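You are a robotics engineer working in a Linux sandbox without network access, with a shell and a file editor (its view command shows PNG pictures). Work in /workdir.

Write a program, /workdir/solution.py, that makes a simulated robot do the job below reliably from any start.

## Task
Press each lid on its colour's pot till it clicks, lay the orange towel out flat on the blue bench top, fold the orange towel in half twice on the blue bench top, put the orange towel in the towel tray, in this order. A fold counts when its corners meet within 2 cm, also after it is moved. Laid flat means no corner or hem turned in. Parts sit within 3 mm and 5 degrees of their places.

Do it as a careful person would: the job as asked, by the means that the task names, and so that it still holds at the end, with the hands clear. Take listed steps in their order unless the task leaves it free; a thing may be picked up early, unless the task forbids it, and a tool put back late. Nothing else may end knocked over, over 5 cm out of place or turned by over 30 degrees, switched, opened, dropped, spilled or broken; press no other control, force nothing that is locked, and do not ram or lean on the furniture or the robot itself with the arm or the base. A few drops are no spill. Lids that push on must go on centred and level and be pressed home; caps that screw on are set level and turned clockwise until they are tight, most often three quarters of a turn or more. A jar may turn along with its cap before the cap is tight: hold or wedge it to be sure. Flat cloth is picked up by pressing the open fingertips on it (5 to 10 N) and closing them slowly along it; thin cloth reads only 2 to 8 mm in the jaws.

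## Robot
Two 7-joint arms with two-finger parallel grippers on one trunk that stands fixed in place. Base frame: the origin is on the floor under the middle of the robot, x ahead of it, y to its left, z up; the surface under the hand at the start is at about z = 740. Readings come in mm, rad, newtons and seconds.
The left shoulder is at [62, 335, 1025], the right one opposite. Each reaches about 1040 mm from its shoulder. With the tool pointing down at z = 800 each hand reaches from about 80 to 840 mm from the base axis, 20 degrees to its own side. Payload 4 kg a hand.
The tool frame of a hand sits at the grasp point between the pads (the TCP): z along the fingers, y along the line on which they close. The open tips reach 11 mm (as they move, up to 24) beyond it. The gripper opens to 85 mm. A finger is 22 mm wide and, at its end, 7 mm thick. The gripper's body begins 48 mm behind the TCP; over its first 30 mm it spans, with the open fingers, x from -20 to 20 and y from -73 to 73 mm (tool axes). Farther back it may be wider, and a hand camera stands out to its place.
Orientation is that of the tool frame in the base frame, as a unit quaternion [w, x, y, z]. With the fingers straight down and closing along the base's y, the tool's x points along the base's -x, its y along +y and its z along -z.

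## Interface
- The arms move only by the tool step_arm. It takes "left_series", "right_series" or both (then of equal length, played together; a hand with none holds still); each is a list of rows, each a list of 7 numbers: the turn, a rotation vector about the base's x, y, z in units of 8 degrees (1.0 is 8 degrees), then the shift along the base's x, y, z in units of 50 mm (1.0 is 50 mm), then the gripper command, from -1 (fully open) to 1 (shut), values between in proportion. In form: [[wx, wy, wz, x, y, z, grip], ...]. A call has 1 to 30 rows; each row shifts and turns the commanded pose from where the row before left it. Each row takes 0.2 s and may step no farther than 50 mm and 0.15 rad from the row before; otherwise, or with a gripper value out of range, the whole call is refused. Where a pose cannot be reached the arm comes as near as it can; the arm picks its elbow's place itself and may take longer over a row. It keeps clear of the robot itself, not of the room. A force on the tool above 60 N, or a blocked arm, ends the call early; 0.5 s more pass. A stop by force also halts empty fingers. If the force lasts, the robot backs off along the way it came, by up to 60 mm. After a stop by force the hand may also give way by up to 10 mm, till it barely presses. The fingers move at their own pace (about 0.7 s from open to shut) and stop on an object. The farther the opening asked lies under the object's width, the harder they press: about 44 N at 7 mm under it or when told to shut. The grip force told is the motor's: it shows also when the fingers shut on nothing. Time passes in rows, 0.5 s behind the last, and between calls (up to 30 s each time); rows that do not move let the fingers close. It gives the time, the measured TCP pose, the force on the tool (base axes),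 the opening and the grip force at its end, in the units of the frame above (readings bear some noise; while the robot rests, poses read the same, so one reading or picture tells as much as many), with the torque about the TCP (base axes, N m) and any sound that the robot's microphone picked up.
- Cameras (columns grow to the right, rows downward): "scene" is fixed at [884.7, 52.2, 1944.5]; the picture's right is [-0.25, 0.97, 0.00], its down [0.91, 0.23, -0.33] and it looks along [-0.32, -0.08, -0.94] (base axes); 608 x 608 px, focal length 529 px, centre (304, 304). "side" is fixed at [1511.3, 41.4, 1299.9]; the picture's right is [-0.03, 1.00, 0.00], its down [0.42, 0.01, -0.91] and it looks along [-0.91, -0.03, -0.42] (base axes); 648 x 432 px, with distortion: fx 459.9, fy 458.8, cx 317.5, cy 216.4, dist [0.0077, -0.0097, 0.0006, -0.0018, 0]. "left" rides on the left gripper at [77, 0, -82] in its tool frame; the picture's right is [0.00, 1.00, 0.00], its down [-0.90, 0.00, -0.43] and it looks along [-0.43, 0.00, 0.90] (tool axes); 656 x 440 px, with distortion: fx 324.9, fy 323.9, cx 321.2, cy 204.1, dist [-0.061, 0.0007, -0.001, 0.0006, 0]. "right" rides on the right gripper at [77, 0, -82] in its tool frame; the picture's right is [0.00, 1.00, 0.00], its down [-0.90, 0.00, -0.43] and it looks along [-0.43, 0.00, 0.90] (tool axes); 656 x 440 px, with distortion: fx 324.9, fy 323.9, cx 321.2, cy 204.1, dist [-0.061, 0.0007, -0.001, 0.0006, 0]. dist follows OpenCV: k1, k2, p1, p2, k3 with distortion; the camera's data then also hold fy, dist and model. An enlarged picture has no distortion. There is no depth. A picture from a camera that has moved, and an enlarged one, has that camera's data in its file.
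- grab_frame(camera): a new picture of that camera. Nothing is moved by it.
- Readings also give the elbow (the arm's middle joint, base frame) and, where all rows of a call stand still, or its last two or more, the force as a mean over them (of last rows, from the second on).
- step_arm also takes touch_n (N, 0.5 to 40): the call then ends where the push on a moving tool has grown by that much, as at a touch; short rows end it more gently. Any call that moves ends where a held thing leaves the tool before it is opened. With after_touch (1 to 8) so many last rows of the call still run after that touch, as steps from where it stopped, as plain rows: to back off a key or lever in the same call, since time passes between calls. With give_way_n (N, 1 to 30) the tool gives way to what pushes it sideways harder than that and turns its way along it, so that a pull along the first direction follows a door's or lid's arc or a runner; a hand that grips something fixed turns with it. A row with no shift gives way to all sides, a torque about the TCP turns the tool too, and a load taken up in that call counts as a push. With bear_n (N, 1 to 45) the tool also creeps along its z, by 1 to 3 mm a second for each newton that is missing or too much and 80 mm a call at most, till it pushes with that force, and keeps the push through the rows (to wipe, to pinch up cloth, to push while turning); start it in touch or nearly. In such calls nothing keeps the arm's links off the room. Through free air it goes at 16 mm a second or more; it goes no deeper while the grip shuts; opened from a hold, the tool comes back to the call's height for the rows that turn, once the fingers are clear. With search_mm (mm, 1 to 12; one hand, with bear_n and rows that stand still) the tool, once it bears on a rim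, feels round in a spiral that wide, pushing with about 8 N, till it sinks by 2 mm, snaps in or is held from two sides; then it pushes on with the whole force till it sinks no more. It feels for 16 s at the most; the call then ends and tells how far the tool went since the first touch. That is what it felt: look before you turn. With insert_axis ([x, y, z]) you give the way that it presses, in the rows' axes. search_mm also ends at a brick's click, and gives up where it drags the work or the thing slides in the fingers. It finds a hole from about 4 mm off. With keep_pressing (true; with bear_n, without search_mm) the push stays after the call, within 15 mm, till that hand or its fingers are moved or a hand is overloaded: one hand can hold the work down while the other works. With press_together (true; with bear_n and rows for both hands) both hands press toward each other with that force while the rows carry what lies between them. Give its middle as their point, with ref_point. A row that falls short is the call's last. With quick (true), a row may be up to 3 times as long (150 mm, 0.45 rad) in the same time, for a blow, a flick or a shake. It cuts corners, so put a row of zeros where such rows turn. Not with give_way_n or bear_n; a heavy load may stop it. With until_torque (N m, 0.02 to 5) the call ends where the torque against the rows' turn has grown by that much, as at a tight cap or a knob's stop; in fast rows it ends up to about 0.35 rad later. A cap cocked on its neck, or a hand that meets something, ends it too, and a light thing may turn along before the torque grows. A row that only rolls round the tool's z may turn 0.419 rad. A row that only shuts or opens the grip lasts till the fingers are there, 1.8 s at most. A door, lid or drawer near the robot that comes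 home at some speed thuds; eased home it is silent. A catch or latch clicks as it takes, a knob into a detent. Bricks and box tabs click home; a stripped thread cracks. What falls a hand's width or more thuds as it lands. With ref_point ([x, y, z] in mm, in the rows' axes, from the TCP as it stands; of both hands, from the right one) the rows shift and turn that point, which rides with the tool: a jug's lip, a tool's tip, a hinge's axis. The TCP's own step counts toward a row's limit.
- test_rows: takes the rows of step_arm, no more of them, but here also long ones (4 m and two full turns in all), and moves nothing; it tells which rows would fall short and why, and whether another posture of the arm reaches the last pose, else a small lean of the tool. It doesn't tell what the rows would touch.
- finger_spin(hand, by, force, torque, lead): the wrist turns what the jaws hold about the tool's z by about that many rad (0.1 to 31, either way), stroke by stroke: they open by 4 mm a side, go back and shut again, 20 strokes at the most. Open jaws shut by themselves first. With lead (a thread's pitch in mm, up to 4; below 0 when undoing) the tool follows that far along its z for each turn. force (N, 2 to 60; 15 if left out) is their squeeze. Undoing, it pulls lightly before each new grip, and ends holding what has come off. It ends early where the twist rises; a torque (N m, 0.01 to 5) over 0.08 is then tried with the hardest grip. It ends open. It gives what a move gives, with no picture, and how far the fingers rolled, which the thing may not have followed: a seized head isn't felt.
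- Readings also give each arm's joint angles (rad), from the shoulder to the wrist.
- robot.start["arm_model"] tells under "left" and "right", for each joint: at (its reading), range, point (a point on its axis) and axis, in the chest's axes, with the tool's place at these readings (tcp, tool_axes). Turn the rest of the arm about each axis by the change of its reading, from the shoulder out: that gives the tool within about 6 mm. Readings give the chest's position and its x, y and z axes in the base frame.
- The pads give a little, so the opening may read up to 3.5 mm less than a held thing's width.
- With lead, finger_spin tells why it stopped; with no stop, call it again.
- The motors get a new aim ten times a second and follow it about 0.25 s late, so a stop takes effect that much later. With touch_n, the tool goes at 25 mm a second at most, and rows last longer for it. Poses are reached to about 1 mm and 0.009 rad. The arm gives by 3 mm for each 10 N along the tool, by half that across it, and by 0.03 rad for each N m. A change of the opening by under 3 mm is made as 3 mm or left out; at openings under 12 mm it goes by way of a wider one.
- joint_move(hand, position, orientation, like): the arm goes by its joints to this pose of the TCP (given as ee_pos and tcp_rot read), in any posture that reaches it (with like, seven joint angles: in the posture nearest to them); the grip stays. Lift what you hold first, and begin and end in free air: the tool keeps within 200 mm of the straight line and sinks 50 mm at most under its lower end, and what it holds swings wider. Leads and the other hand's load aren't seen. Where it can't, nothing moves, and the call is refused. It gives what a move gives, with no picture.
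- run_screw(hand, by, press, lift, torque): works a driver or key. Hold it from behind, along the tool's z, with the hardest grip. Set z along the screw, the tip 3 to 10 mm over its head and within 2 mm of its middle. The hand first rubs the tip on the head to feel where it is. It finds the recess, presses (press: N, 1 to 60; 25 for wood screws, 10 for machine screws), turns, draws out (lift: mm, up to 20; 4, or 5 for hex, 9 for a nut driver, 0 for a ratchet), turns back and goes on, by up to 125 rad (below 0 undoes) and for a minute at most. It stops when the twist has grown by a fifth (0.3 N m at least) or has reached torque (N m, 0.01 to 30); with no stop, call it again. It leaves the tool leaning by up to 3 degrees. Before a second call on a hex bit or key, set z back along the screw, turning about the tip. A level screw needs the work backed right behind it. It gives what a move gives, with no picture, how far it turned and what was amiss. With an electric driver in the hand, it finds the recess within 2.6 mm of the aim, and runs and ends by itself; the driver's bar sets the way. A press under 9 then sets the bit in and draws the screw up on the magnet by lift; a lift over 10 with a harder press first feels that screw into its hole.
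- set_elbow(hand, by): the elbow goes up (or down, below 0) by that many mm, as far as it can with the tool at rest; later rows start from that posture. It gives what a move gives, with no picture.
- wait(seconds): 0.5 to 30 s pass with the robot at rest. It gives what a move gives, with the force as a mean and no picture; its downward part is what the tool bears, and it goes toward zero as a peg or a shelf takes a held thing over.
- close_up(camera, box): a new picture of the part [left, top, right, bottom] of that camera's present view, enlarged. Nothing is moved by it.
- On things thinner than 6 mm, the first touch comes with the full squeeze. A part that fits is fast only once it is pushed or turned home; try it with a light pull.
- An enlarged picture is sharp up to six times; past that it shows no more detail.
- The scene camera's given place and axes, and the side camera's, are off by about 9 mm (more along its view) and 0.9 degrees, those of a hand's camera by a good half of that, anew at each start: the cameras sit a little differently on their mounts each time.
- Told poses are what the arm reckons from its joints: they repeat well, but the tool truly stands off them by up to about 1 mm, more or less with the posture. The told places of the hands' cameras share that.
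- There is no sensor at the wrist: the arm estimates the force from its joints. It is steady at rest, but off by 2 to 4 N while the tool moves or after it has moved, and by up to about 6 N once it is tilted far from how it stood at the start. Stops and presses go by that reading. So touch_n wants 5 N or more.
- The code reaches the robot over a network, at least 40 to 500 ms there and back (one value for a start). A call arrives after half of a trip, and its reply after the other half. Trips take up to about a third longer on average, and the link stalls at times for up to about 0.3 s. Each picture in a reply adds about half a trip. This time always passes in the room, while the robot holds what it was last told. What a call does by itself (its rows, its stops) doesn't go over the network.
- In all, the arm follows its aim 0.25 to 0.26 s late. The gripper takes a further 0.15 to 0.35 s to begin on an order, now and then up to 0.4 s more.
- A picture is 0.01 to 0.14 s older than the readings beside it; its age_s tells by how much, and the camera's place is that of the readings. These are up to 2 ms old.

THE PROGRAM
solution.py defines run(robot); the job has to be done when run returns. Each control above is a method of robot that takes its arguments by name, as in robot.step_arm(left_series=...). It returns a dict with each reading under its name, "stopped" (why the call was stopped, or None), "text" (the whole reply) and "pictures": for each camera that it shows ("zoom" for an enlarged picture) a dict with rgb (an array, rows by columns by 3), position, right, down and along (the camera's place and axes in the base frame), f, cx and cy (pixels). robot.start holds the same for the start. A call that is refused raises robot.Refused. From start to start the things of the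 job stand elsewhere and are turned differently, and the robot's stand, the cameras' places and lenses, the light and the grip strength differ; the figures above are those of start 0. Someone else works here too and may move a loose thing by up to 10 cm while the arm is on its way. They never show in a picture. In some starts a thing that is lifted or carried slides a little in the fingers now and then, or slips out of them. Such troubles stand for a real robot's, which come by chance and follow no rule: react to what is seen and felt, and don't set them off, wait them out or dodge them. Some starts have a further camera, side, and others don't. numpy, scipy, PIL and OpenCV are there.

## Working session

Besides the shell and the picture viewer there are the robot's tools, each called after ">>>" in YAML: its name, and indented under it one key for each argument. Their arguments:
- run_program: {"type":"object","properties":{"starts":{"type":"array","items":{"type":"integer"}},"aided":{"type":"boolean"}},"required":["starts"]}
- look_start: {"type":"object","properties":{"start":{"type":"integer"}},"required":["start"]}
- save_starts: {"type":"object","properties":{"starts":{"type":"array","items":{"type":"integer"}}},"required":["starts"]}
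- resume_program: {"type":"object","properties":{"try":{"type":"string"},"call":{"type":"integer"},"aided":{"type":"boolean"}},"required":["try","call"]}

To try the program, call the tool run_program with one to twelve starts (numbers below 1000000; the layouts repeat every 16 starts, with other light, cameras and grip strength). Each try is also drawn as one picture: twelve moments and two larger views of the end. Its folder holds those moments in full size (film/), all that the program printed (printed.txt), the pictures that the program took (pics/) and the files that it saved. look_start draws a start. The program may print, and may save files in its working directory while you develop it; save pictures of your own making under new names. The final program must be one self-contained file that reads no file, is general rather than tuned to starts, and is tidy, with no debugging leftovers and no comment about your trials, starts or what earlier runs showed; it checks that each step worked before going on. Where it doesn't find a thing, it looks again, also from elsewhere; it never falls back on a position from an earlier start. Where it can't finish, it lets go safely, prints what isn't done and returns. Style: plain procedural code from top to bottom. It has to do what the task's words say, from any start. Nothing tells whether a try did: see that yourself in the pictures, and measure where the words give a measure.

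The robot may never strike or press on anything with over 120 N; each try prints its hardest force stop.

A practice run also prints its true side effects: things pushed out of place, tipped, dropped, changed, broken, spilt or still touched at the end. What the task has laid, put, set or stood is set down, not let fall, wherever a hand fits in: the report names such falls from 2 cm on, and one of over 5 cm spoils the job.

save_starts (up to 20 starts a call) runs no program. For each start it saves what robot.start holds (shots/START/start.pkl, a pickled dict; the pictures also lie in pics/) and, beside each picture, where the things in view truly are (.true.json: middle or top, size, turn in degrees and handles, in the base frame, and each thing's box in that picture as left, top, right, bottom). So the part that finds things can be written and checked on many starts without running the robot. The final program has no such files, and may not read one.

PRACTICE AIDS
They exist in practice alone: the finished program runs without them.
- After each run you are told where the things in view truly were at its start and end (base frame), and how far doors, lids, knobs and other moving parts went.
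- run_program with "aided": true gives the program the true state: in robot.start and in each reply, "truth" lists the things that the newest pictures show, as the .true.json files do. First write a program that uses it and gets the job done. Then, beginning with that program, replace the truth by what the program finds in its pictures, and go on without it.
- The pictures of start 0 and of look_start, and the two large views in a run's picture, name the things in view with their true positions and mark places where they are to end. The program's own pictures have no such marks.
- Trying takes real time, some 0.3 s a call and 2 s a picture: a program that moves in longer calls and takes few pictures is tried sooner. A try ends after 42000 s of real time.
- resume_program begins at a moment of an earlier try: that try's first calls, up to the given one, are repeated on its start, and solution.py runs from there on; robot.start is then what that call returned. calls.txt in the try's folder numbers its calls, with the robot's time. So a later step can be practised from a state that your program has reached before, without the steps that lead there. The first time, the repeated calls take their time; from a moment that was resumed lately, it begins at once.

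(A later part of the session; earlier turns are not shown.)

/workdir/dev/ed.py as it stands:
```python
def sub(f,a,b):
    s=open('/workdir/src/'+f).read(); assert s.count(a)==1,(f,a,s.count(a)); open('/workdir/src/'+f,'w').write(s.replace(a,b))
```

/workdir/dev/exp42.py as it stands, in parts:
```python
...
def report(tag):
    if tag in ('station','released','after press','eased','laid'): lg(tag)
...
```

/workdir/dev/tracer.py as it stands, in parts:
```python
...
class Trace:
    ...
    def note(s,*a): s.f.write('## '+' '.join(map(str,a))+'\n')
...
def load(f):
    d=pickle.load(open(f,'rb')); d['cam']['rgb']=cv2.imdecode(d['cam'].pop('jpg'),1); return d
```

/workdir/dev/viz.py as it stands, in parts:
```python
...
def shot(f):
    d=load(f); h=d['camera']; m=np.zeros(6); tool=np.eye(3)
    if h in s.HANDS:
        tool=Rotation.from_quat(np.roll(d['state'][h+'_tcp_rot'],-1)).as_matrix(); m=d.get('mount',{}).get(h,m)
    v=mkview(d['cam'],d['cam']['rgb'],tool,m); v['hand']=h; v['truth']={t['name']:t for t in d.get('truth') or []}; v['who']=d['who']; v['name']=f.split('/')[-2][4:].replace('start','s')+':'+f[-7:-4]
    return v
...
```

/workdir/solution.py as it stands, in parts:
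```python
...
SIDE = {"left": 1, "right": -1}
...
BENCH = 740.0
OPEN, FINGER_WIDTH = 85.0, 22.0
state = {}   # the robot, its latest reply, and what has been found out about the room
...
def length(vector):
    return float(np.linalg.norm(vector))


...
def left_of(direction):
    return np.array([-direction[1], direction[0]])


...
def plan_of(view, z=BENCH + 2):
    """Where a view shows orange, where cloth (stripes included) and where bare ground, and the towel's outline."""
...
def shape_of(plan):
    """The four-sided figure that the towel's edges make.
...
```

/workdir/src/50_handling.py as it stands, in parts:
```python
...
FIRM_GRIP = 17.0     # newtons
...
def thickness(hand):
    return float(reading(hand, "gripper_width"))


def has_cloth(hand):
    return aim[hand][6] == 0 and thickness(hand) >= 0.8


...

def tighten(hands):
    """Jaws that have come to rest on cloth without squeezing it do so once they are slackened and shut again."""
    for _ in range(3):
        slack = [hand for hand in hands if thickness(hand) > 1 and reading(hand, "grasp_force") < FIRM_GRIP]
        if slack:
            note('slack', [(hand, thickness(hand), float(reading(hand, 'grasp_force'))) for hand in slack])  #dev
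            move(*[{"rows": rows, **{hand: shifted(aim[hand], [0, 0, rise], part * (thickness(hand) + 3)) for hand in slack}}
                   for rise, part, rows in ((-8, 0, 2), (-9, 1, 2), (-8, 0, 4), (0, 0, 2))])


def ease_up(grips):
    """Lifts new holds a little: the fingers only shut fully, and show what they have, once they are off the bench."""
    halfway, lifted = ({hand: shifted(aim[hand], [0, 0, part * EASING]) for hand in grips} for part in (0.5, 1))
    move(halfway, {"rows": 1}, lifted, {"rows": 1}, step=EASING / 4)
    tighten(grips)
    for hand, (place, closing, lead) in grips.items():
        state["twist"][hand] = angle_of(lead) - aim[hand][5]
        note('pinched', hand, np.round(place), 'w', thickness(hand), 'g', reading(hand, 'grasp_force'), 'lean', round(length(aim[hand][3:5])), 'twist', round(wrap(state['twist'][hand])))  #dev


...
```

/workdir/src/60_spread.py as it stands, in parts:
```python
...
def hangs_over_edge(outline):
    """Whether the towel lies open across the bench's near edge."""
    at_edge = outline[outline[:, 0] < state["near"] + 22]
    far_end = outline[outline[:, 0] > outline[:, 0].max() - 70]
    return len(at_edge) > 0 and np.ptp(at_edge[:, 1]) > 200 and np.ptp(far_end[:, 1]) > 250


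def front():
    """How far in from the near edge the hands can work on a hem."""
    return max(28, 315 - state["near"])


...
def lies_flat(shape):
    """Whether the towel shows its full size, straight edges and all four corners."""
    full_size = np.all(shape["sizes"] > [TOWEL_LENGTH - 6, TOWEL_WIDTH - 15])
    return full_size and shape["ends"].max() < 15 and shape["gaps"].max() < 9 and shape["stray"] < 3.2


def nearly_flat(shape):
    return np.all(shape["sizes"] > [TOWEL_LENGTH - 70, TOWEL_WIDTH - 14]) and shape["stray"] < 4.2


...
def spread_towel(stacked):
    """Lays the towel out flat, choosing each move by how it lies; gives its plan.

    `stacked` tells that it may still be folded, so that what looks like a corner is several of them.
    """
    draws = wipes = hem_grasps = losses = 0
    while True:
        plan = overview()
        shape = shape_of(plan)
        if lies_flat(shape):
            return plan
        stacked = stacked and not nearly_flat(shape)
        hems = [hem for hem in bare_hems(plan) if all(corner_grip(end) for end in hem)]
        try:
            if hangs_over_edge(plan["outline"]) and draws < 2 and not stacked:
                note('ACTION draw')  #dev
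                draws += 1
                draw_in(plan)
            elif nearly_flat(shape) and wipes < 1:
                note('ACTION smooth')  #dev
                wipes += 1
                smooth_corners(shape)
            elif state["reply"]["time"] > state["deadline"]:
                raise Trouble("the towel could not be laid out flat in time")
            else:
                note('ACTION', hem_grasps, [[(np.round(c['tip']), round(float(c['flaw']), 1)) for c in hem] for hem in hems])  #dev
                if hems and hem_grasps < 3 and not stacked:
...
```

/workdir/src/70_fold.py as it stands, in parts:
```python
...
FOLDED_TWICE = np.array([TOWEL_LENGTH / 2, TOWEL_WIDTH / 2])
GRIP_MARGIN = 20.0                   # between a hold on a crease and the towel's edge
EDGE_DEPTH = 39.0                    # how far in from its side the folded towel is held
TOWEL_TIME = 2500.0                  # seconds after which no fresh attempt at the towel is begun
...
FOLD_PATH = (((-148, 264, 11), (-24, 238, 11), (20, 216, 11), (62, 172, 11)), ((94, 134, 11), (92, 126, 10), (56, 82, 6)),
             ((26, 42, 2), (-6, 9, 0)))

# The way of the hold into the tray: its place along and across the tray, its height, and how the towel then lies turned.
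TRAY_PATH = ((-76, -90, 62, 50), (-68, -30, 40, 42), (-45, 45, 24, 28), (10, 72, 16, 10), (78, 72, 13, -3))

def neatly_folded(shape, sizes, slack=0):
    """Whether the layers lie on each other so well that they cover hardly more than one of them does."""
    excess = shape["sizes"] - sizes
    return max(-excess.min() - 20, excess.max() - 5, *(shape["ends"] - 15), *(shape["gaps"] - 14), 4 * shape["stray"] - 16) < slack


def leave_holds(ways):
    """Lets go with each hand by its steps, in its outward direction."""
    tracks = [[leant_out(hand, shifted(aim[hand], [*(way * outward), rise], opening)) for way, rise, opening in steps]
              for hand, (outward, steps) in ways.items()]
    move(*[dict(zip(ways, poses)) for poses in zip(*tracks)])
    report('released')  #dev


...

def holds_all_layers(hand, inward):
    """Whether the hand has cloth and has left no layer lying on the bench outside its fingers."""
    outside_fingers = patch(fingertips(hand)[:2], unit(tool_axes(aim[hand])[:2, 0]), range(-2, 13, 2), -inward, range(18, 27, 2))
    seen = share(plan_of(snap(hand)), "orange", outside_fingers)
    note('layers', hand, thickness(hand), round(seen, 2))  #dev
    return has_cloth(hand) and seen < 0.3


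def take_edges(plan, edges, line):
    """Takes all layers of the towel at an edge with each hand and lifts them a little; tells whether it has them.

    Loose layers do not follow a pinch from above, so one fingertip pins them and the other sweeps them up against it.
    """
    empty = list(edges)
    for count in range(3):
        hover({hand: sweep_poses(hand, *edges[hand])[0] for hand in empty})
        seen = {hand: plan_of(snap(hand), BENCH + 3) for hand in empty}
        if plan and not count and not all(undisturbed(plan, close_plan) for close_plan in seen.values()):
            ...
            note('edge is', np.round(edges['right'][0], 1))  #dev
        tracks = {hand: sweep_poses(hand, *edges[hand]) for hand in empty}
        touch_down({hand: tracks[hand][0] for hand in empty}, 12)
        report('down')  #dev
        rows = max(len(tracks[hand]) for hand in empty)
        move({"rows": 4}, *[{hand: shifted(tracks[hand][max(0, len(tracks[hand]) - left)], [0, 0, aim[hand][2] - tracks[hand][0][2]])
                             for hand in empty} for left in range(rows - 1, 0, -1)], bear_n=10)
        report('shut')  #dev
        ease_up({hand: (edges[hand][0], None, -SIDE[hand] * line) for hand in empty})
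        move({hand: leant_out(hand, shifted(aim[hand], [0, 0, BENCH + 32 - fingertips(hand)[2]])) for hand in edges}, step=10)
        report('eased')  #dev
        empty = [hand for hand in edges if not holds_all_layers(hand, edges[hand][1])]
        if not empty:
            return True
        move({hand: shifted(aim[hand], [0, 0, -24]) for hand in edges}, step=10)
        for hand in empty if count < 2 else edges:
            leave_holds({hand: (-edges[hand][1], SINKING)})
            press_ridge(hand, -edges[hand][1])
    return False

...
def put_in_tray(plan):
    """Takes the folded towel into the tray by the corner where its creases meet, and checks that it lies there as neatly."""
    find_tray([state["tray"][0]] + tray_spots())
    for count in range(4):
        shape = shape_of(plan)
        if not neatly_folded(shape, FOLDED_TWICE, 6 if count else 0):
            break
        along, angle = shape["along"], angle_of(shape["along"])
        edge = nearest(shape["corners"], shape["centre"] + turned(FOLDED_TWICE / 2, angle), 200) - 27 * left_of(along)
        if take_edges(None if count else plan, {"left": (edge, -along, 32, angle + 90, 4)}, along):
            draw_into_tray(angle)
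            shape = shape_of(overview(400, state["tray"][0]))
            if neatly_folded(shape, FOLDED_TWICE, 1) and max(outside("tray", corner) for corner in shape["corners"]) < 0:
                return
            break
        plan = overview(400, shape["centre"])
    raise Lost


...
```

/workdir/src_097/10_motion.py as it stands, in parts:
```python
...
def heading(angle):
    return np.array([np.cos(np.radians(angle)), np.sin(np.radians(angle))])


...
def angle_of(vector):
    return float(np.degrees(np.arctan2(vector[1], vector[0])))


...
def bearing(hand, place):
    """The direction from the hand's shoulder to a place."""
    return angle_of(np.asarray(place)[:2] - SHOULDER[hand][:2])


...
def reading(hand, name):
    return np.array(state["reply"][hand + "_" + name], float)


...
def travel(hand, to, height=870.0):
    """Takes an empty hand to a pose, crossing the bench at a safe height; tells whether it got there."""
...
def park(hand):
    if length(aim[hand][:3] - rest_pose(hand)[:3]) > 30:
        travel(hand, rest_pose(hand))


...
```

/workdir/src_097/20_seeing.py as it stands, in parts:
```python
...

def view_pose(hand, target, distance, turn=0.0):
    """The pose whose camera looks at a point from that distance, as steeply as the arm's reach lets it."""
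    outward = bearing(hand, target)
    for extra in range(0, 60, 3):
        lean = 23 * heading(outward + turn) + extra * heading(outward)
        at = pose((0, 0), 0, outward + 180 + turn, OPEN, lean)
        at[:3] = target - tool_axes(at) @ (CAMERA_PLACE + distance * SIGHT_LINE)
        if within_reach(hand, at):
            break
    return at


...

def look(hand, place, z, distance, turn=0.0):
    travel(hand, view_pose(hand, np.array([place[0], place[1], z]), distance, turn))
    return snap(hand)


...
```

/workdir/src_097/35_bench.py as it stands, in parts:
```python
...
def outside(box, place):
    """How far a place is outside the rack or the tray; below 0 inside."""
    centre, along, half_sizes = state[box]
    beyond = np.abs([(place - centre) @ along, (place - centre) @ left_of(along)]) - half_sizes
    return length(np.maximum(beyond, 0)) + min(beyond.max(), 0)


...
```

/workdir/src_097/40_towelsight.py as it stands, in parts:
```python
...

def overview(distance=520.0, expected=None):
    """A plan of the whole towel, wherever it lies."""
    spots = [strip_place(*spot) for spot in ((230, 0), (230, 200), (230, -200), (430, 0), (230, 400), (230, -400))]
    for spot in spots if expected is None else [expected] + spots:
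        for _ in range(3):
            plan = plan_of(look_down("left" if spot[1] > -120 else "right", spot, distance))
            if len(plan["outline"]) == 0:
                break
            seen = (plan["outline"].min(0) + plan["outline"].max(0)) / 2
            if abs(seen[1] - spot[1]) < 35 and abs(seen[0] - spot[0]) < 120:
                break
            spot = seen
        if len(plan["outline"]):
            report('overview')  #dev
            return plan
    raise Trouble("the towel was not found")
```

View /workdir/v/a.png

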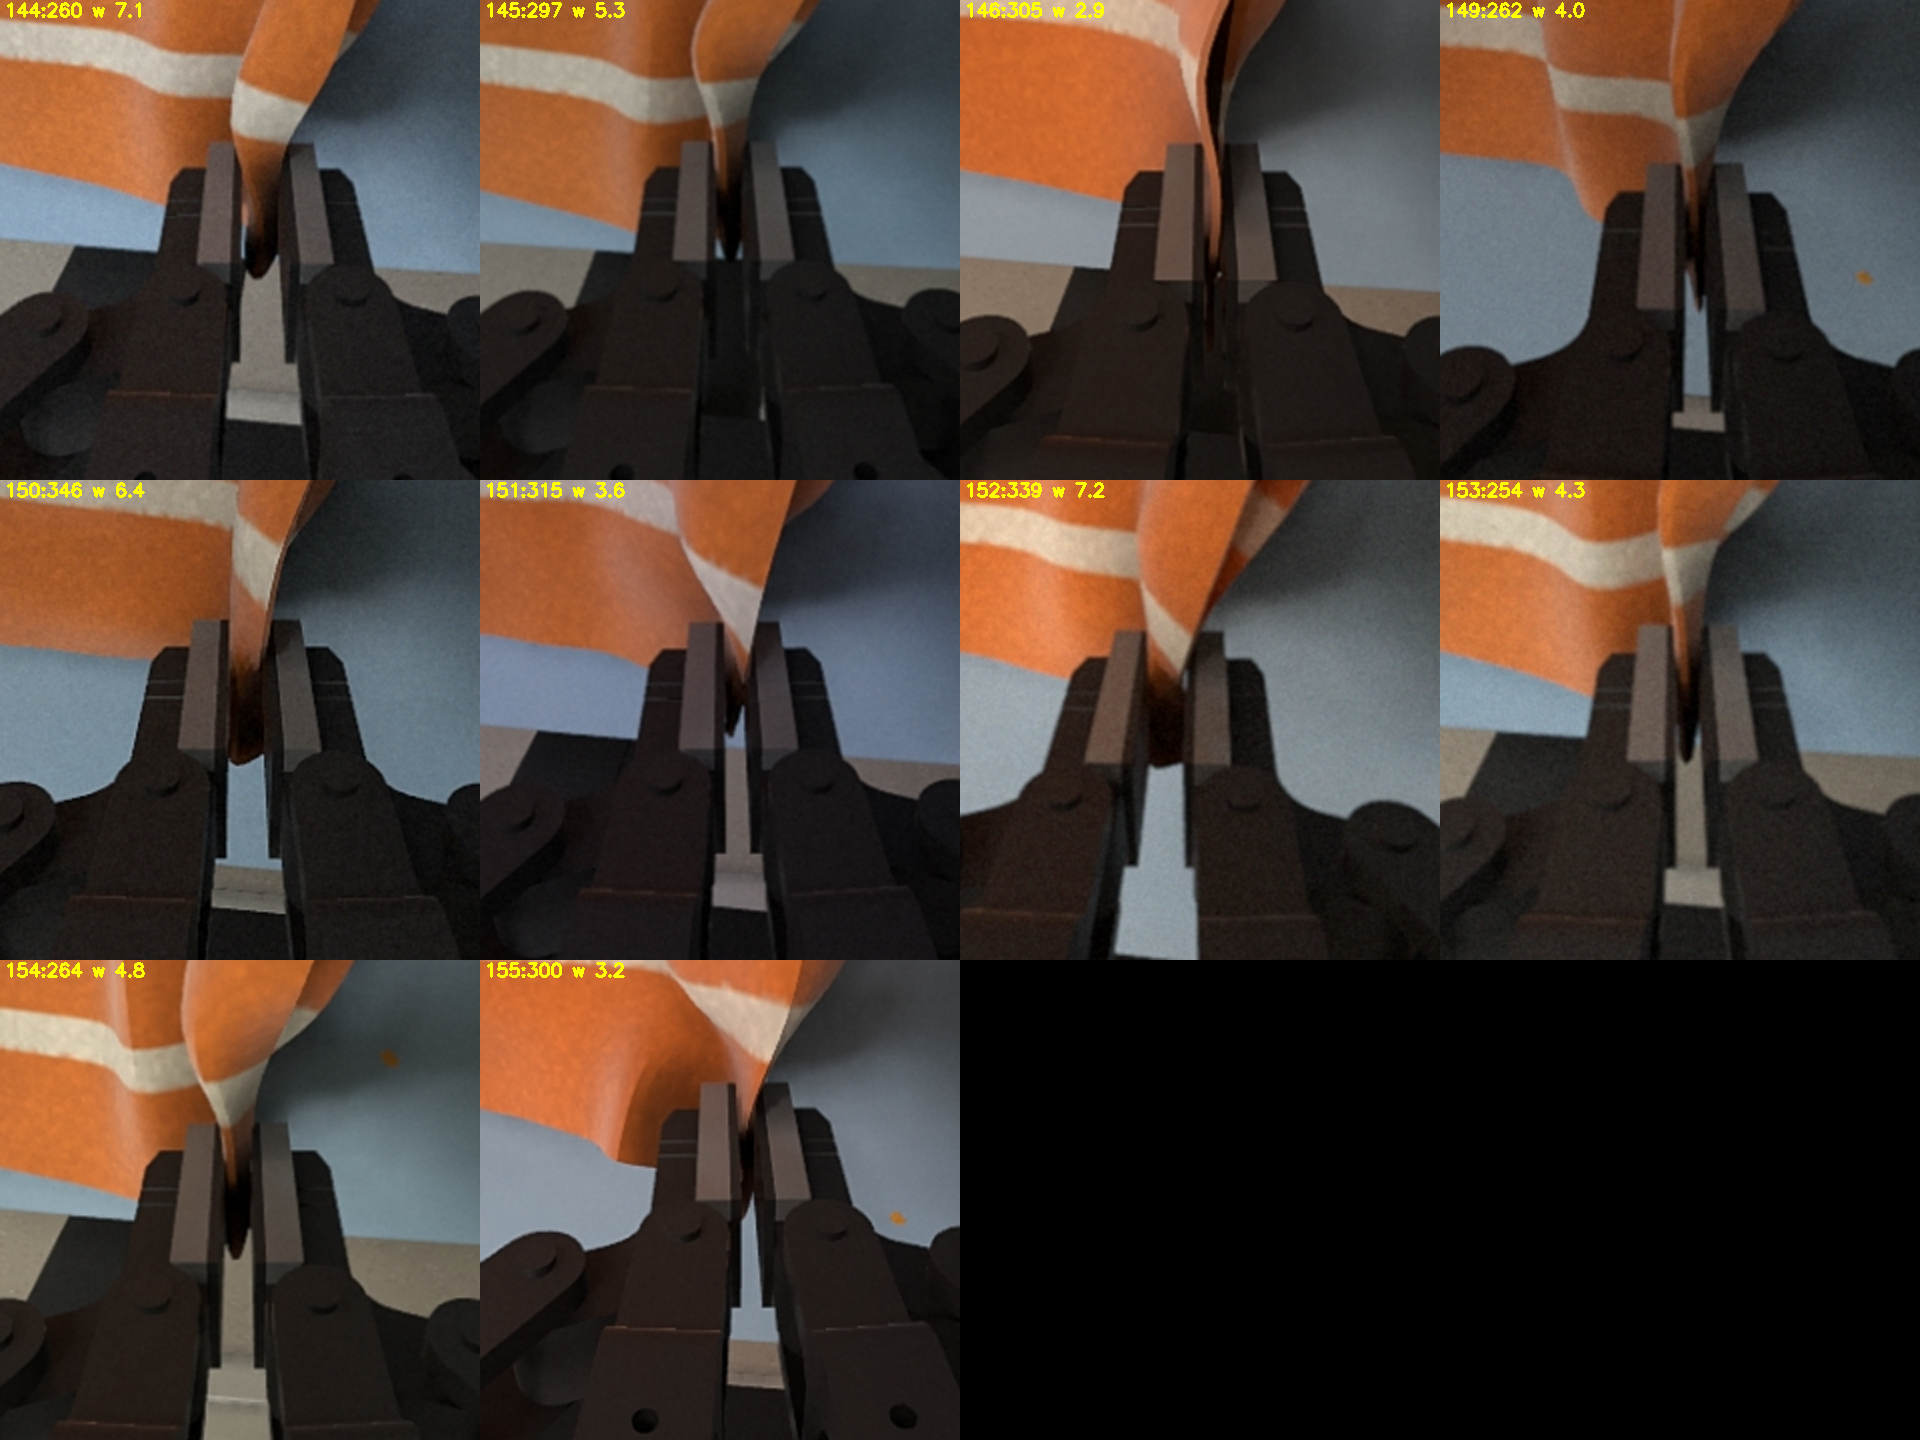

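```bash
cd /workdir && python3 dev/story.py '108_start146' | head -40;  python3 dev/story.py '097_start139' | head -70; python3 dev/story.py '108_start155' | head -40
```

```text
== 108_start146
161 t246 tray [601 434] 12 [300 239]
164 t250 strip 322.0 [-220 286]
   170 overview hems 123 225 sides 200 90 diag 96 302 top 798.0 open 0.3  [1, 14, 4, 1]
170 t256 ACTION 0 [[(([511, 205]), 0.6), (([708, 73]), 2.0)]]
   176 t282 pinch l c3@24 flaw  w 2.3 lean 14 tw 180
   176 t282 pinch r c2@33 flaw  w 2.3 lean 22 tw -170
   taut True 218 
   190 overview hems 272 289 sides 349 321 diag 443 429 top 750.0 open 0.72  [1, 1, -135, -113]
      shape [472 18] -5 [303.7 286.9] [27.9 4.1] [2.8 1.6 4.9 16.4] 1.2
190 t315 ACTION draw
   200 overview hems 272 293 sides 434 404 diag 524 485 top 751.0 open 0.98  [1, 1, 7, 1]
      shape [559 32] 1 [431.1 289.1] [0.2 8.2] [3.7 3.1 1 17.1] 1.3
200 t342 ACTION draw
   210 overview hems 272 293 sides 435 405 diag 525 486 top 751.0 open 0.98  [1, 1, 7, 1]
      shape [559 32] 1 [431.4 289.4] [0.1 7.5] [3.3 2.8 0.8 16.9] 1.2
210 t368 ACTION smooth
210 t368 strokes -1 []
210 t368 strokes 1 ['right']
   216 smoothed hems 270 292 sides 435 405 diag 525 485 top 750.0 open 0.99  [1, 1, 7, 1]
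   220 overview hems 270 292 sides 435 405 diag 525 485 top 750.0 open 1.0  [1, 1, 7, 1]
      shape [577 16] -1 [430.6 289.9] [2.3 4.3] [3.5 3.1 0.6 14.4] 1.3
220 t395 ACTION 1 [[(([365, 163]), 0.4), (([359, -127]), 0.6)], [(([359, -127]), 0.6), (([365, 163]), 0.4)], [(([795, 1
   226 t419 pinch l c0@20 flaw  w 2.0 lean 18 tw 179
   226 t419 pinch r c1@31 flaw  w 2.0 lean 16 tw -170
   taut True 226 
   240 overview hems 280 295 sides 352 356 diag 463 449 top 747.0 open 0.77  [-102, -93, 1, 1]
      shape [481 22] -2 [323.3 289.9] [8 10.2] [3.8 2.8 0.4 3.3] 1.2
240 t451 ACTION draw
   250 overview hems 282 293 sides 434 417 diag 525 501 top 760.0 open 1.0  [3, 20, 1, 1]
      shape [558 35] 0 [432.3 291.5] [3 1.6] [3 4.7 13.1 1.3] 1.2
250 t478 ACTION draw
   260 overview hems 282 293 sides 434 416 diag 525 501 top 760.0 open 1.0  [3, 20, 1, 1]
      shape [560 36] -1 [432.4 291] [3.9 3.4] [3.2 4.9 12.9 2] 1.1
260 t506 ACTION smooth
260 t506 strokes -1 ['right']
   266 smoothed hems 289 293 sides 434 427 diag 525 513 top 759.0 open 1.0  [2, 19, 1, 1]
266 t524 strokes 1 []
   270 overview hems 289 293 sides 434 427 diag 525 513 top 759.0 open 1.0  [2, 19, 1, 1]
      shape [560 35] -1 [432.3 290.9] [5.3 0.7] [3.3 4.8 0.9 2.3] 1.2
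== 097_start139
144 t201 tray [453 344] 6 [301 228]
147 t206 strip 270.0 [-321 210]
   153 overview hems 81 184 sides 165 144 diag 104 245 top 800.0 open 0.24  [1, 11, 1, 1]
153 t210 ACTION 0 []
   163 t239 pinch r c3@51 flaw 0.8 w 2.4 lean 0 tw -164
168 t252 keeper right False 2.4 [0.8, 1.3]
   180 overview hems 151 66 sides 68 146 diag 7 191 top 798.0 open 0.24  [1, 2, 3, 13]
180 t280 ACTION 0 []
   188 t302 pinch r c1@22 flaw 0.6 w 2.4 lean 0 tw 178
193 t319 keeper right True 2.4 [0.5, 1.5]
   201 t332 pinch l c3@49 flaw 0.7 w 3.6 lean 0 tw -134
   taut False 385 
   210 raise_elbow<lay_as_triangle<take_hem_by_ right hand out of reach, approached as far as the arm can: row 1
   213 peaks [('0.6', '-0.16', '301'), ('1.0', '0.72', '411'), ('1.2', '0.97', '187')]
   221 t371 pinch l c0@13 flaw 2.0 w 3.2 lean 0 tw 178
   taut False 257 
   235 overview hems 270 48 sides 167 239 diag 136 281 top 781.0 open 0.35  [14, 9, 3, 1]
235 t401 ACTION 0 []
   243 t420 pinch l c2@94 flaw 1.1 w 4.0 lean 0 tw -11
249 t437 keeper left False 3.6 [2.2, 2.4]
   257 t457 pinch r c0@15 flaw 2.0 w 2.8 lean 0 tw -90
   taut False 387 
   266 raise_elbow<lay_as_triangle<take_hem_by_ left hand out of reach, approached as far as the arm can: row 1
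   269 peaks [('0.4', '0.28', '325'), ('2.0', '0.25', '40'), ('2.2', '-0.73', '156')]
   276 overview hems 232 65 sides 283 340 diag 345 309 top 786.0 open 0.48  [11, 4, 1, 1]
276 t496 ACTION 0 []
   284 t515 pinch l c1@15 flaw 0.4 w 2.4 lean 0 tw -173
289 t530 keeper left True 2.4 [1.7, 1.8]
   297 t548 pinch r c3@8 flaw 1.4 w 3.6 lean 0 tw -90
   taut False 388 
   306 raise_elbow<lay_as_triangle<take_hem_by_ left hand out of reach, approached as far as the arm can: row 1
   309 peaks [('0.5', '0.01', '339'), ('0.7', '0.99', '230'), ('1.2', '-0.98', '45')]
   317 t587 pinch r c0@20 flaw 0.6 w 2.4 lean 0 tw 172
   taut False 253 
   331 overview hems 279 272 sides 328 349 diag 455 416 top 751.0 open 0.79  [-99, -87, 1, 1]
      shape [441 -53] -3 [324.3 288.7] [4.1 4] [1.4 0.8 1.9 22.6] 1.3
331 t618 ACTION draw
   341 overview hems 288 268 sides 401 436 diag 524 478 top 751.0 open 1.0  [5, 1, 1, 1]
      shape [524 -57] 0 [430.8 290.3] [0.8 6.7] [1.6 7.6 4.2 20.3] 1.4
341 t642 ACTION smooth
341 t642 strokes -1 ['left']
   346 smoothed hems 288 268 sides 401 435 diag 524 477 top 751.0 open 1.0  [5, 1, 1, 1]
346 t654 strokes 1 ['right']
   352 smoothed hems 289 273 sides 406 435 diag 523 487 top 752.0 open 1.0  [5, 1, 1, 1]
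   356 overview hems 289 273 sides 406 435 diag 523 487 top 752.0 open 1.0  [5, 1, 1, 1]
      shape [544 -72] -1 [430.6 290.5] [0.2 5.8] [1.3 5.9 4 15.3] 1.2
356 t678 ACTION 0 [[(([327, -214]), 0.5), (([334, 76]), 0.5)], [(([334, 76]), 0.5), (([327, -214]), 0.5)], [(([764, 67]
   362 t700 pinch l c2@24 flaw  w 2.4 lean 14 tw 178
   362 t700 pinch r c3@33 flaw  w 2.4 lean 6 tw 180
   taut True 228 
   376 overview hems 290 287 sides 352 341 diag 443 458 top 750.0 open 0.76  [1, 10, -122, -101]
      shape [425 -70] 2 [313.7 290.9] [9.1 3.5] [4.4 1.8 0.3 3.9] 1.1
376 t729 ACTION draw
   386 overview hems 289 285 sides 424 434 diag 523 508 top 761.0 open 1.0  [1, 6, 3, 21]
      shape [523 -55] 0 [432.9 291.2] [1.4 0] [4 4.1 7.1 4.4] 1.2
386 t753 STAGE flat
   396 t775 pinch l c2@194 flaw  w 2.4 lean 4 tw -180
   396 t775 pinch r c3@182 flaw  w 2.4 lean 4 tw -180
   405 overview hems 293 285 sides 22 5 diag 296 282 top 762.0 open 0.5  [4, 1, 2, 22]
405 t796 STAGE fold1
      shape [464 -21] -89 [294.9 208.8] [4.6 2.6] [0.9 0.6 5.6 9] 1.4
   416 t817 pinch r c3@39 flaw  w 3.2 lean 6 tw 180
   416 t817 pinch l c0@198 flaw  w 2.4 lean 6 tw 82
   441 overview hems 23 24 sides 21 12 diag 15 26 top 765.0 open 0.27  [8, 2, 1, 25]
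441 t847 STAGE fold2
444 t852 tray [453 351] 6 [300 241]
      shape [470 -37] -1 [206.9 146.1] [9.1 8.9] [1.3 2.5 5.1 1.4] 2.3
   447 undisturbed 0.951
   454 t874 pinch l c0@218 flaw  w 8.0 lean 6 tw 90
== 108_start155
146 t210 tray [455 350] 5 [300 241]
149 t214 strip 273.0 [-319 216]
   155 overview hems 81 184 sides 165 144 diag 104 245 top 800.0 open 0.24  [1, 11, 1, 1]
155 t219 ACTION 0 []
   165 t254 pinch r c3@36 flaw 1.0 w 2.4 lean 0 tw -160
170 t267 keeper right False 2.4 [2.0, 2.6]
   179 t293 pinch l c1@30 flaw 2.1 w 4.4 lean 0 tw 90
   taut True 317 
   188 raise_elbow<lay_as_triangle<take_hem_by_ right hand out of reach, approached as far as the arm can: row 1
   191 peaks [('0.4', '0.07', '297'), ('1.5', '0.67', '44'), ('2.1', '1.0', '262')]
   199 overview hems 243 148 sides 266 182 diag 124 246 top 779.0 open 0.45  [1, 1, 1, 29]
199 t335 ACTION 0 []
   208 t363 pinch r c0@21 flaw 0.4 w 2.4 lean 0 tw 175
213 t378 keeper right True 2.4 [0.4, 1.0, 2.7]
   221 t395 pinch l c2@43 flaw 0.8 w 2.0 lean 0 tw 44
   taut False 390 
   230 raise_elbow<lay_as_triangle<take_hem_by_ right hand out of reach, approached as far as the arm can: row 1
   233 peaks [('0.5', '0.99', '237'), ('0.6', '0.0', '347'), ('1.2', '-0.98', '33')]
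   241 t441 pinch l c1@22 flaw 0.5 w 2.4 lean 0 tw 171
   taut False 257 
   255 overview hems 290 286 sides 353 342 diag 465 437 top 750.0 open 0.8  [-91, -91, 2, 10]
      shape [447 -46] 2 [321.6 285.2] [3.4 2.7] [3.4 2.7 0.8 2.4] 1.7
255 t473 ACTION draw
   265 overview hems 294 282 sides 434 435 diag 527 515 top 749.0 open 0.99  [1, 1, 1, 9]
      shape [523 -59] 2 [430.4 287.5] [2 7.3] [1.5 1.8 6.3 3.4] 1.5
265 t496 STAGE flat
   277 t516 pinch l c1@199 flaw  w 2.4 lean 4 tw -180
   277 t516 pinch r c0@197 flaw  w 2.4 lean 4 tw 180
   286 overview hems 295 294 sides 11 7 diag 301 288 top 754.0 open 0.51  [1, 1, 1, 1]
286 t538 STAGE fold1
      shape [469 -21] -90 [294.1 216.1] [7 1.2] [1.6 0.6 5.3 4.7] 1.9
   296 t555 pinch r c3@38 flaw  w 3.2 lean 6 tw 180
   296 t555 pinch l c3@203 flaw  w 2.4 lean 6 tw 82
   322 overview hems 29 23 sides 17 38 diag 10 35 top 760.0 open 0.27  [3, 4, 1, 7]
322 t590 STAGE fold2
325 t595 tray [456 344] 5 [300 229]
      shape [471 -47] -2 [219.8 148.1] [0.1 12.6] [3.8 2.4 12.4 2.5] 2.2
325 t595 LOST ['see_to_towel', 'put_in_tray']
   331 overview hems 29 23 sides 17 38 diag 10 35 top 760.0 open 0.27  [3, 4, 1, 7]
```

```bash
cd /workdir && cat > dev/feat2.py <<'E'
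import sys; sys.path.insert(0,'/workdir/dev')
from viz import *
from solution import *
D=[d for d in pickle.load(open('/workdir/dev/folded.pkl','rb'))]
cache='/workdir/dev/plans2.pkl'
PL=pickle.load(open(cache,'rb')) if os.path.exists(cache) else {}
for f,m,o in D:
    if f not in PL:
        v=shot(f); p=s.plan_of(v,742 if o[:,2].min()<744.5 else 746); PL[f]=p['outline']
pickle.dump(PL,open(cache,'wb'))
def feats(plan):
    sh=shape_of(plan); along=sh['along']
    pts=plan['outline']@np.column_stack([along,left_of(along)])
    hem=pts[pts[:,0]<pts[:,0].min()+50]
    # own frame from the hem's middle part
    lo,hi=hem[:,1].min(),hem[:,1].max()
    cor=hem[hem[:,1]<lo+60]
    r=[]
    for k in (.2,.3,.4):
        r.append(length(cor[np.argmin(cor@[1,k])]-cor[np.argmin(cor@[k,1])]))
    gap=(cor.sum(1).min()-cor.min(0).sum())
    return sh,hi-lo,r,gap
if __name__=='__main__':
  for f,m,o in sorted(D,key=lambda d:d[1]):
    if int(f[14:17])<int(sys.argv[1]): continue
    sh,W,r,gap=feats({'outline':PL[f]}); along=sh['along']; hem=left_of(along)
    print(f[14:17],f[23:26],f[-7:-4],'T' if o[:,2].min()>744.5 else ' ','most %2.0f'%m,'y %2.0f x %2.0f z %2.0f'%(np.ptp(o[:,:2]@hem),np.ptp(o[:,:2]@along),np.ptp(o[:,2])),'| W %3.0f'%W,'step %3.0f %3.0f %3.0f gap %3.0f'%(*r,gap),np.round(sh['sizes']),np.round(sh['ends']),np.round(sh['gaps']),round(sh['stray'],1))
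E
python3 dev/feat2.py 68
```

```text
080 124 274   most  8 y  7 x  6 z  4 | W 147 step  13  13   1 gap   9 [208. 142.] [2. 7.] [1. 1. 4. 2.] 4.0
108 154 286   most  9 y  9 x  5 z  3 | W 146 step  13  13  13 gap   9 [208. 143.] [14.  1.] [2. 0. 4. 2.] 1.3
108 145 319   most 10 y  8 x  6 z  3 | W 147 step  14  14  14 gap  13 [211. 142.] [5. 5.] [1. 0. 8. 1.] 3.8
097 133 280   most 10 y 10 x  4 z  4 | W 151 step  12  12  12 gap   9 [210. 146.] [12.  6.] [2. 2. 5. 8.] 3.4
108 144 282   most 11 y  9 x  6 z  3 | W 146 step  18  14  14 gap  13 [210. 144.] [3. 2.] [2. 1. 6. 8.] 3.6
108 149 284   most 11 y 10 x  9 z  6 | W 151 step  15   8   5 gap   6 [209. 146.] [5. 6.] [2. 1. 3. 1.] 1.7
068 105 038   most 11 y 10 x  7 z  5 | W 150 step  11  11  11 gap   8 [209. 146.] [8. 5.] [0. 0. 5. 0.] 2.8
097 136 287   most 12 y 10 x  6 z  4 | W 151 step  17  14  14 gap  10 [212. 147.] [7. 4.] [0. 0. 7. 1.] 4.1
070 105 037   most 12 y 10 x  7 z  3 | W 148 step  13  13   9 gap  10 [207. 143.] [12.  5.] [0. 2. 5. 2.] 1.3
072 105 031   most 12 y 10 x 10 z  4 | W 148 step  17  13  13 gap  10 [206. 143.] [15.  4.] [0. 1. 7. 1.] 1.6
089 113 039   most 12 y 12 x  9 z  3 | W 150 step  15  15  15 gap  11 [212. 144.] [1. 7.] [0. 1. 7. 1.] 3.4
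069 105 037   most 13 y 12 x  8 z  4 | W 151 step  11  11  11 gap   9 [207. 148.] [18.  3.] [2. 0. 5. 1.] 1.5
097 137 305 T most 13 y  7 x 11 z  8 | W 154 step  14  14  14 gap   7 [209. 147.] [13.  5.] [8. 0. 6. 4.] 1.4
108 149 305 T most 13 y 12 x  2 z  8 | W 136 step  21  11   3 gap   9 [208. 142.] [ 5. 17.] [7. 2. 4. 3.] 2.5
071 105 031   most 15 y 12 x  9 z  3 | W 152 step  21  17  17 gap  12 [207. 146.] [17.  6.] [2. 2. 9. 1.] 1.3
078 105 031 T most 16 y 15 x  8 z  6 | W 154 step  14  14  14 gap  11 [205. 147.] [8. 9.] [ 3.  0. 10.  4.] 1.4
097 137 285   most 16 y 11 x 13 z  5 | W 146 step  14  14   4 gap   6 [211. 144.] [0. 2.] [1. 1. 3. 2.] 1.2
080 124 294 T most 16 y 12 x  8 z  9 | W 151 step  18  18  16 gap  13 [209. 145.] [4. 9.] [ 2.  1. 11.  0.] 1.5
107 140 068 T most 16 y 14 x 11 z 10 | W 156 step  20  20  18 gap  13 [214. 146.] [13. 24.] [ 2.  1. 14.  2.] 2.7
079 105 031 T most 17 y 13 x 12 z  5 | W 152 step  19  17  17 gap  14 [209. 145.] [16.  7.] [ 1.  2. 13.  5.] 1.5
105 140 058   most 17 y 16 x 11 z  8 | W 143 step  17  17   6 gap   9 [217. 145.] [ 4. 11.] [1. 4. 4. 6.] 1.7
108 154 306 T most 17 y 15 x  7 z  6 | W 140 step  20  20  18 gap  13 [210. 144.] [ 5. 10.] [7. 4. 8. 1.] 2.3
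108 144 305 T most 19 y 13 x 12 z  7 | W 151 step  21  21  21 gap  14 [201. 146.] [28.  4.] [10.  1. 10.  3.] 3.3
108 153 276   most 19 y 18 x  6 z  3 | W 148 step  23  23   1 gap   9 [210. 141.] [21.  2.] [8. 1. 4. 3.] 1.5
108 145 339 T most 19 y 16 x  9 z  6 | W 154 step  23  21  21 gap  14 [199. 145.] [16. 13.] [ 3.  0. 12. 10.] 2.2
098 140 067   most 19 y 19 x  9 z  4 | W 152 step   7   4   4 gap   7 [220. 146.] [11. 10.] [4. 6. 3. 1.] 1.2
108 151 357 T most 20 y 15 x 15 z 14 | W 156 step  22  22  22 gap  11 [212. 145.] [26. 25.] [ 1.  1. 13.  2.] 2.8
108 151 337   most 20 y 20 x 10 z 11 | W 155 step   4   4   4 gap   5 [212. 147.] [13. 10.] [2. 5. 1. 0.] 1.3
097 135 303   most 20 y 18 x 10 z  5 | W 151 step  26  26  26 gap  18 [214. 146.] [16.  3.] [ 0.  1. 11.  4.] 3.5
105 140 036   most 20 y 20 x 11 z  9 | W 151 step  23   4   4 gap   9 [218. 146.] [2. 1.] [2. 2. 4. 2.] 1.6
103 140 044   most 21 y 10 x  6 z 20 | W 147 step   4   4   4 gap   3 [217. 134.] [14.  8.] [1. 2. 0. 4.] 2.4
099 140 037   most 21 y 20 x  5 z  6 | W 162 step   5   5   5 gap   8 [217. 148.] [15. 41.] [5. 3. 9. 3.] 2.8
104 140 057   most 21 y 17 x 14 z  7 | W 149 step  21  18   4 gap   9 [218. 148.] [5. 2.] [1. 3. 5. 6.] 1.6
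097 136 528 T most 21 y 18 x 12 z  6 | W 156 step  24  24  24 gap  16 [209. 144.] [ 7. 26.] [ 2.  2. 14.  0.] 2.5
074 105 040 T most 22 y 17 x 14 z  6 | W 149 step  27  27  25 gap  17 [213. 144.] [13.  7.] [ 4.  4. 15.  5.] 1.9
080 125 320   most 22 y 21 x 13 z  9 | W 159 step  25  25  21 gap  14 [213. 153.] [14. 10.] [ 1.  1. 12.  4.] 2.1
107 140 036   most 23 y 20 x 12 z  8 | W 152 step   4   4   4 gap   8 [217. 147.] [2. 3.] [2. 2. 4. 1.] 1.5
104 140 036   most 24 y 19 x 16 z 10 | W 152 step   6   6   4 gap   8 [218. 148.] [4. 2.] [2. 3. 3. 4.] 1.2
106 140 036   most 25 y 22 x 17 z 11 | W 152 step  25   8   8 gap  10 [218. 146.] [4. 3.] [2. 1. 5. 1.] 1.5
073 105 048 T most 25 y 17 x 18 z  5 | W 152 step  29  29  25 gap  19 [214. 146.] [ 2. 18.] [ 8.  2. 19.  1.] 1.6
097 139 441   most 26 y 22 x  8 z 24 | W 150 step  11  11  11 gap   8 [207. 146.] [9. 9.] [1. 3. 5. 1.] 2.3
090 113 040   most 31 y 30 x  5 z  7 | W 156 step  24  24  24 gap  10 [212. 150.] [ 8. 11.] [0. 3. 6. 3.] 3.1
080 125 339 T most 31 y 28 x 14 z 11 | W 162 step  23  19  19 gap  15 [206. 153.] [11. 20.] [ 2.  0. 16.  2.] 2.3
088 113 039   most 31 y 31 x  9 z  5 | W 149 step  11  11  11 gap   7 [207. 144.] [14.  4.] [0. 1. 3. 1.] 1.4
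097 139 464 T most 32 y 22 x  8 z 25 | W 154 step  14  14  12 gap  11 [204. 147.] [ 1. 11.] [ 5.  1. 10.  2.] 1.5
097 136 494   most 32 y 22 x  7 z 28 | W 150 step  20  17  16 gap  10 [215. 144.] [6. 5.] [2. 1. 7. 5.] 1.4
069 105 069 T most 32 y 31 x 10 z  2 | W 128 step  61   5   5 gap  16 [185. 149.] [41. 49.] [11. 22.  0. 29.] 8.9
072 105 070 T most 33 y 20 x 28 z  4 | W 149 step  35  35  34 gap  22 [220. 142.] [19. 17.] [ 4.  1. 21.  5.] 2.0
097 140 288   most 34 y 18 x 29 z  5 | W 155 step  37  37  37 gap  21 [220. 144.] [24.  7.] [ 3.  1. 15. 10.] 2.9
097 134 460 T most 35 y 19 x 19 z 24 | W 159 step  29  29  29 gap  15 [210. 149.] [13. 20.] [ 1.  0. 14.  1.] 1.5
097 140 425   most 35 y 33 x 23 z  8 | W 152 step  38  38   8 gap  16 [220. 146.] [2. 6.] [1. 4. 7. 1.] 1.9
077 105 032 T most 35 y 20 x 30 z  6 | W 151 step  38  38  36 gap  22 [224. 144.] [20. 17.] [ 4.  1. 22.  3.] 1.5
097 143 363 T most 36 y 25 x 25 z  6 | W 156 step  40  39  39 gap  28 [214. 145.] [31. 16.] [ 6.  0. 24.  8.] 2.0
108 146 348 T most 37 y 25 x 21 z 22 | W 150 step  14   7   7 gap   9 [220. 143.] [ 5. 18.] [ 7.  1. 11.  8.] 3.1
087 113 052   most 37 y 32 x 22 z 10 | W 151 step  35  35  34 gap  23 [214. 144.] [4. 9.] [ 3.  1. 19.  3.] 3.7
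108 155 322   most 38 y 36 x 29 z  6 | W 156 step  41  41  41 gap  16 [220. 148.] [ 0. 13.] [ 4.  2. 12.  2.] 2.2
108 146 327   most 40 y 27 x 12 z 29 | W 148 step  25   5   5 gap   9 [216. 146.] [9. 0.] [3. 1. 5. 0.] 1.2
097 142 397   most 41 y 34 x 28 z  6 | W 158 step  46  46  46 gap  30 [217. 148.] [26. 13.] [ 0.  1. 20.  4.] 3.5
097 143 342   most 41 y 35 x 21 z  6 | W 160 step  44  44  44 gap  24 [208. 148.] [ 1. 14.] [ 2.  2. 13.  2.] 2.7
097 134 440   most 42 y 42 x 14 z  5 | W 157 step  23   4   4 gap  10 [208. 148.] [ 4. 10.] [1. 1. 8. 3.] 1.2
097 141 426   most 47 y 42 x 26 z  3 | W 159 step  50  50  48 gap  24 [227. 149.] [ 6. 23.] [ 2.  7. 14.  5.] 4.8
071 105 067 T most 48 y 35 x 33 z  3 | W 159 step  51  51  51 gap  35 [224. 149.] [ 1. 19.] [ 8.  6. 27.  5.] 5.8
080 122 354 T most 50 y 48 x 16 z 14 | W 167 step  28  25  25 gap  14 [211. 155.] [ 4. 19.] [ 0.  1. 14.  1.] 2.2
080 122 336   most 51 y 50 x 12 z 14 | W 164 step  31   5   4 gap   9 [213. 153.] [12. 17.] [0. 1. 5. 0.] 2.0
075 105 040 T most 53 y 43 x 34 z  4 | W 158 step  53  45  45 gap  33 [221. 151.] [ 7. 18.] [10.  6. 25.  5.] 6.1
```

```bash
cd /workdir && cp -r src src_108 && cat > /tmp/e.py <<'E'
import sys; sys.path.insert(0,'/workdir/dev')
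from ed import sub
sub('20_seeing.py','''def view_pose(hand, target, distance, turn=0.0):
    """The pose whose camera looks at a point from that distance, as steeply as the arm's reach lets it."""
    outward = bearing(hand, target)
    for extra in range(0, 60, 3):
        lean = 23 * heading(outward + turn) + extra * heading(outward)''','''def view_pose(hand, target, distance, turn, slant):
    """The pose whose camera looks at a point from that distance and slant, as far as the arm's reach lets it."""
    outward = bearing(hand, target)
    for extra in range(0, 60, 3):
        lean = (23 - slant) * heading(outward + turn) + extra * heading(outward)''')
sub('20_seeing.py','''def look(hand, place, z, distance, turn=0.0):
    travel(hand, view_pose(hand, np.array([place[0], place[1], z]), distance, turn))''','''def look(hand, place, z, distance, turn=0.0, slant=0.0):
    travel(hand, view_pose(hand, np.array([place[0], place[1], z]), distance, turn, slant))''')
sub('40_towelsight.py','''def overview(distance=520.0, expected=None):''','''def corner_stands_up(shape):
    """Whether the near right corner is curled up: seen at a slant from behind, it then sticks out past the hem."""
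    along = shape["along"]
    corner = min(shape["corners"], key=lambda corner: corner @ (along + left_of(along)))
    park("left")
    outline = plan_of(look("right", corner, BENCH, 260, angle_of(along) - bearing("right", corner), 55))["outline"] - corner
    past_hem = np.max(-outline[np.abs(outline @ left_of(along) - 15) < 25] @ along, initial=0)
    note('past hem', round(past_hem, 1))  #dev
    report('slant')  #dev
    return past_hem > 16


def overview(distance=520.0, expected=None, z=BENCH + 2):''')
sub('40_towelsight.py','''"right", spot, distance))''','''"right", spot, distance), z)''')
sub('50_handling.py','''def tighten(hands):
    """Jaws that have come to rest on cloth without squeezing it do so once they are slackened and shut again."""
    for _ in range(3):
        slack = [hand for hand in hands if thickness(hand) > 1 and reading(hand, "grasp_force") < FIRM_GRIP]''','''def tighten(hands, thickest):
    """Jaws that have come to rest on cloth without squeezing it flat do so once they are slackened and shut again."""
    for _ in range(3):
        slack = [hand for hand in hands
                 if thickness(hand) > (1 if reading(hand, "grasp_force") < FIRM_GRIP else thickest)]''')
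sub('50_handling.py','def ease_up(grips):','def ease_up(grips, thickest=OPEN):')
sub('50_handling.py','    tighten(grips)','    tighten(grips, thickest)')
sub('60_spread.py','''    at_edge = outline[outline[:, 0] < state["near"] + 22]''','''    at_edge = outline[outline[:, 0] < state["near"] + 15]''')
sub('60_spread.py','return max(28, 315 - state["near"])','return max(31, 315 - state["near"])')
sub('60_spread.py','''    draws = wipes = hem_grasps = losses = 0
    while True:
        plan = overview()
        shape = shape_of(plan)
        if lies_flat(shape):
            return plan
''','''    draws = wipes = hem_grasps = losses = curls = 0
    while True:
        plan = overview()
        shape = shape_of(plan)
        curled = lies_flat(shape) and curls < 2 and corner_stands_up(shape)
        if lies_flat(shape) and not curled:
            return plan
''')
sub('60_spread.py','''        try:
            if hangs_over_edge''','''        if curled:
            curls += 1
            hems.sort(key=lambda hem: hem[0]["tip"][0])
        try:
            if hangs_over_edge''')
sub('60_spread.py','elif nearly_flat(shape) and wipes < 1:','elif nearly_flat(shape) and wipes < 1 and not curled:')
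sub('70_fold.py','EDGE_DEPTH = 39.0 ','EDGE_DEPTH = 40.0 ')
sub('70_fold.py','((26, 42, 2), (-6, 9, 0)))','((26, 42, 2), (-11, 9, 0)))')
sub('70_fold.py','TRAY_PATH = ((-76, -90, 62, 50), (-68, -30, 40, 42), (-45, 45, 24, 28), (10, 72, 16, 10), (78, 72, 13, -3))',
 'TRAY_PATH = ((-76, -90, 62, 50), (-68, -30, 44, 42), (-45, 35, 34, 30), (10, 56, 30, 12), (66, 56, 28, 0), (78, 56, 13, -2))')
sub('70_fold.py','''def leave_holds(ways):''','''def corners_meet(plan):
    """Whether the four corners of the twice folded towel lie within 2 cm of each other.

    Where they do not, they make steps in its outline, or one layer sticks out and widens the hems' end.
    """
    shape = shape_of(plan)
    points = plan["outline"] @ np.column_stack([shape["along"], left_of(shape["along"])])
    end = points[points[:, 0] < points[:, 0].min() + 50]
    stack = end[end[:, 1] < end[:, 1].min() + 60]
    steps = length(stack[np.argmin(stack @ [5, 1])] - stack[np.argmin(stack @ [1, 5])])
    note('meet', round(steps, 1), round(np.ptp(end[:, 1]), 1))  #dev
    return neatly_folded(shape, FOLDED_TWICE, 18) and steps < 23.5 and np.ptp(end[:, 1]) < FOLDED_TWICE[1] + 9.5


def leave_holds(ways):''')
sub('70_fold.py','''def holds_all_layers(hand, inward):
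    """Whether the hand has cloth and has left no layer lying on the bench outside its fingers."""''','''def holds_all_layers(hand, inward, thickest):
    """Whether the hand squeezes its cloth flat and has left no layer lying on the bench outside its fingers."""''')
sub('70_fold.py','return has_cloth(hand) and seen < 0.3','return has_cloth(hand) and thickness(hand) < thickest and seen < 0.3')
sub('70_fold.py','def take_edges(plan, edges, line):','def take_edges(plan, edges, line, thickest):')
sub('70_fold.py','-SIDE[hand] * line) for hand in empty})','-SIDE[hand] * line) for hand in empty}, thickest)')
sub('70_fold.py','holds_all_layers(hand, edges[hand][1])]','holds_all_layers(hand, edges[hand][1], thickest + 0.4 + count)]')
sub('70_fold.py','plan, edges, line):\n            hem','plan, edges, line, 5.4):\n            hem')
sub('70_fold.py','''        if not neatly_folded(shape, FOLDED_TWICE, 6 if count else 0):
            break''','''        if not corners_meet(plan) or not count and corner_stands_up(shape):
            break''')
sub('70_fold.py','angle + 90, 4)}, along):','angle + 90, 4)}, along, 12):')
sub('70_fold.py','''            shape = shape_of(overview(400, state["tray"][0]))
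            if neatly_folded(shape, FOLDED_TWICE, 1) and max(outside("tray", corner) for corner in shape["corners"]) < 0:''','''            plan = overview(400, state["tray"][0], BENCH + 6)
            if corners_meet(plan) and max(outside("tray", point) for point in plan["outline"]) < 3:''')
E
python3 /tmp/e.py; grep -n "view_pose" src/*.py
cat > dev/exp43.py <<'E'
exec(open('/workdir/dev/exp42.py').read())
_cm=corners_meet; _cs=corner_stands_up
corners_meet=lambda p:_cm(p) or True
corner_stands_up=lambda s:_cs(s) and False
E
python3 build.py dev/common.py dev/exp43.py
```

```text
src/20_seeing.py:5:def view_pose(hand, target, distance, turn, slant):
src/20_seeing.py:37:    travel(hand, view_pose(hand, np.array([place[0], place[1], z]), distance, turn, slant))
1769 lines
```

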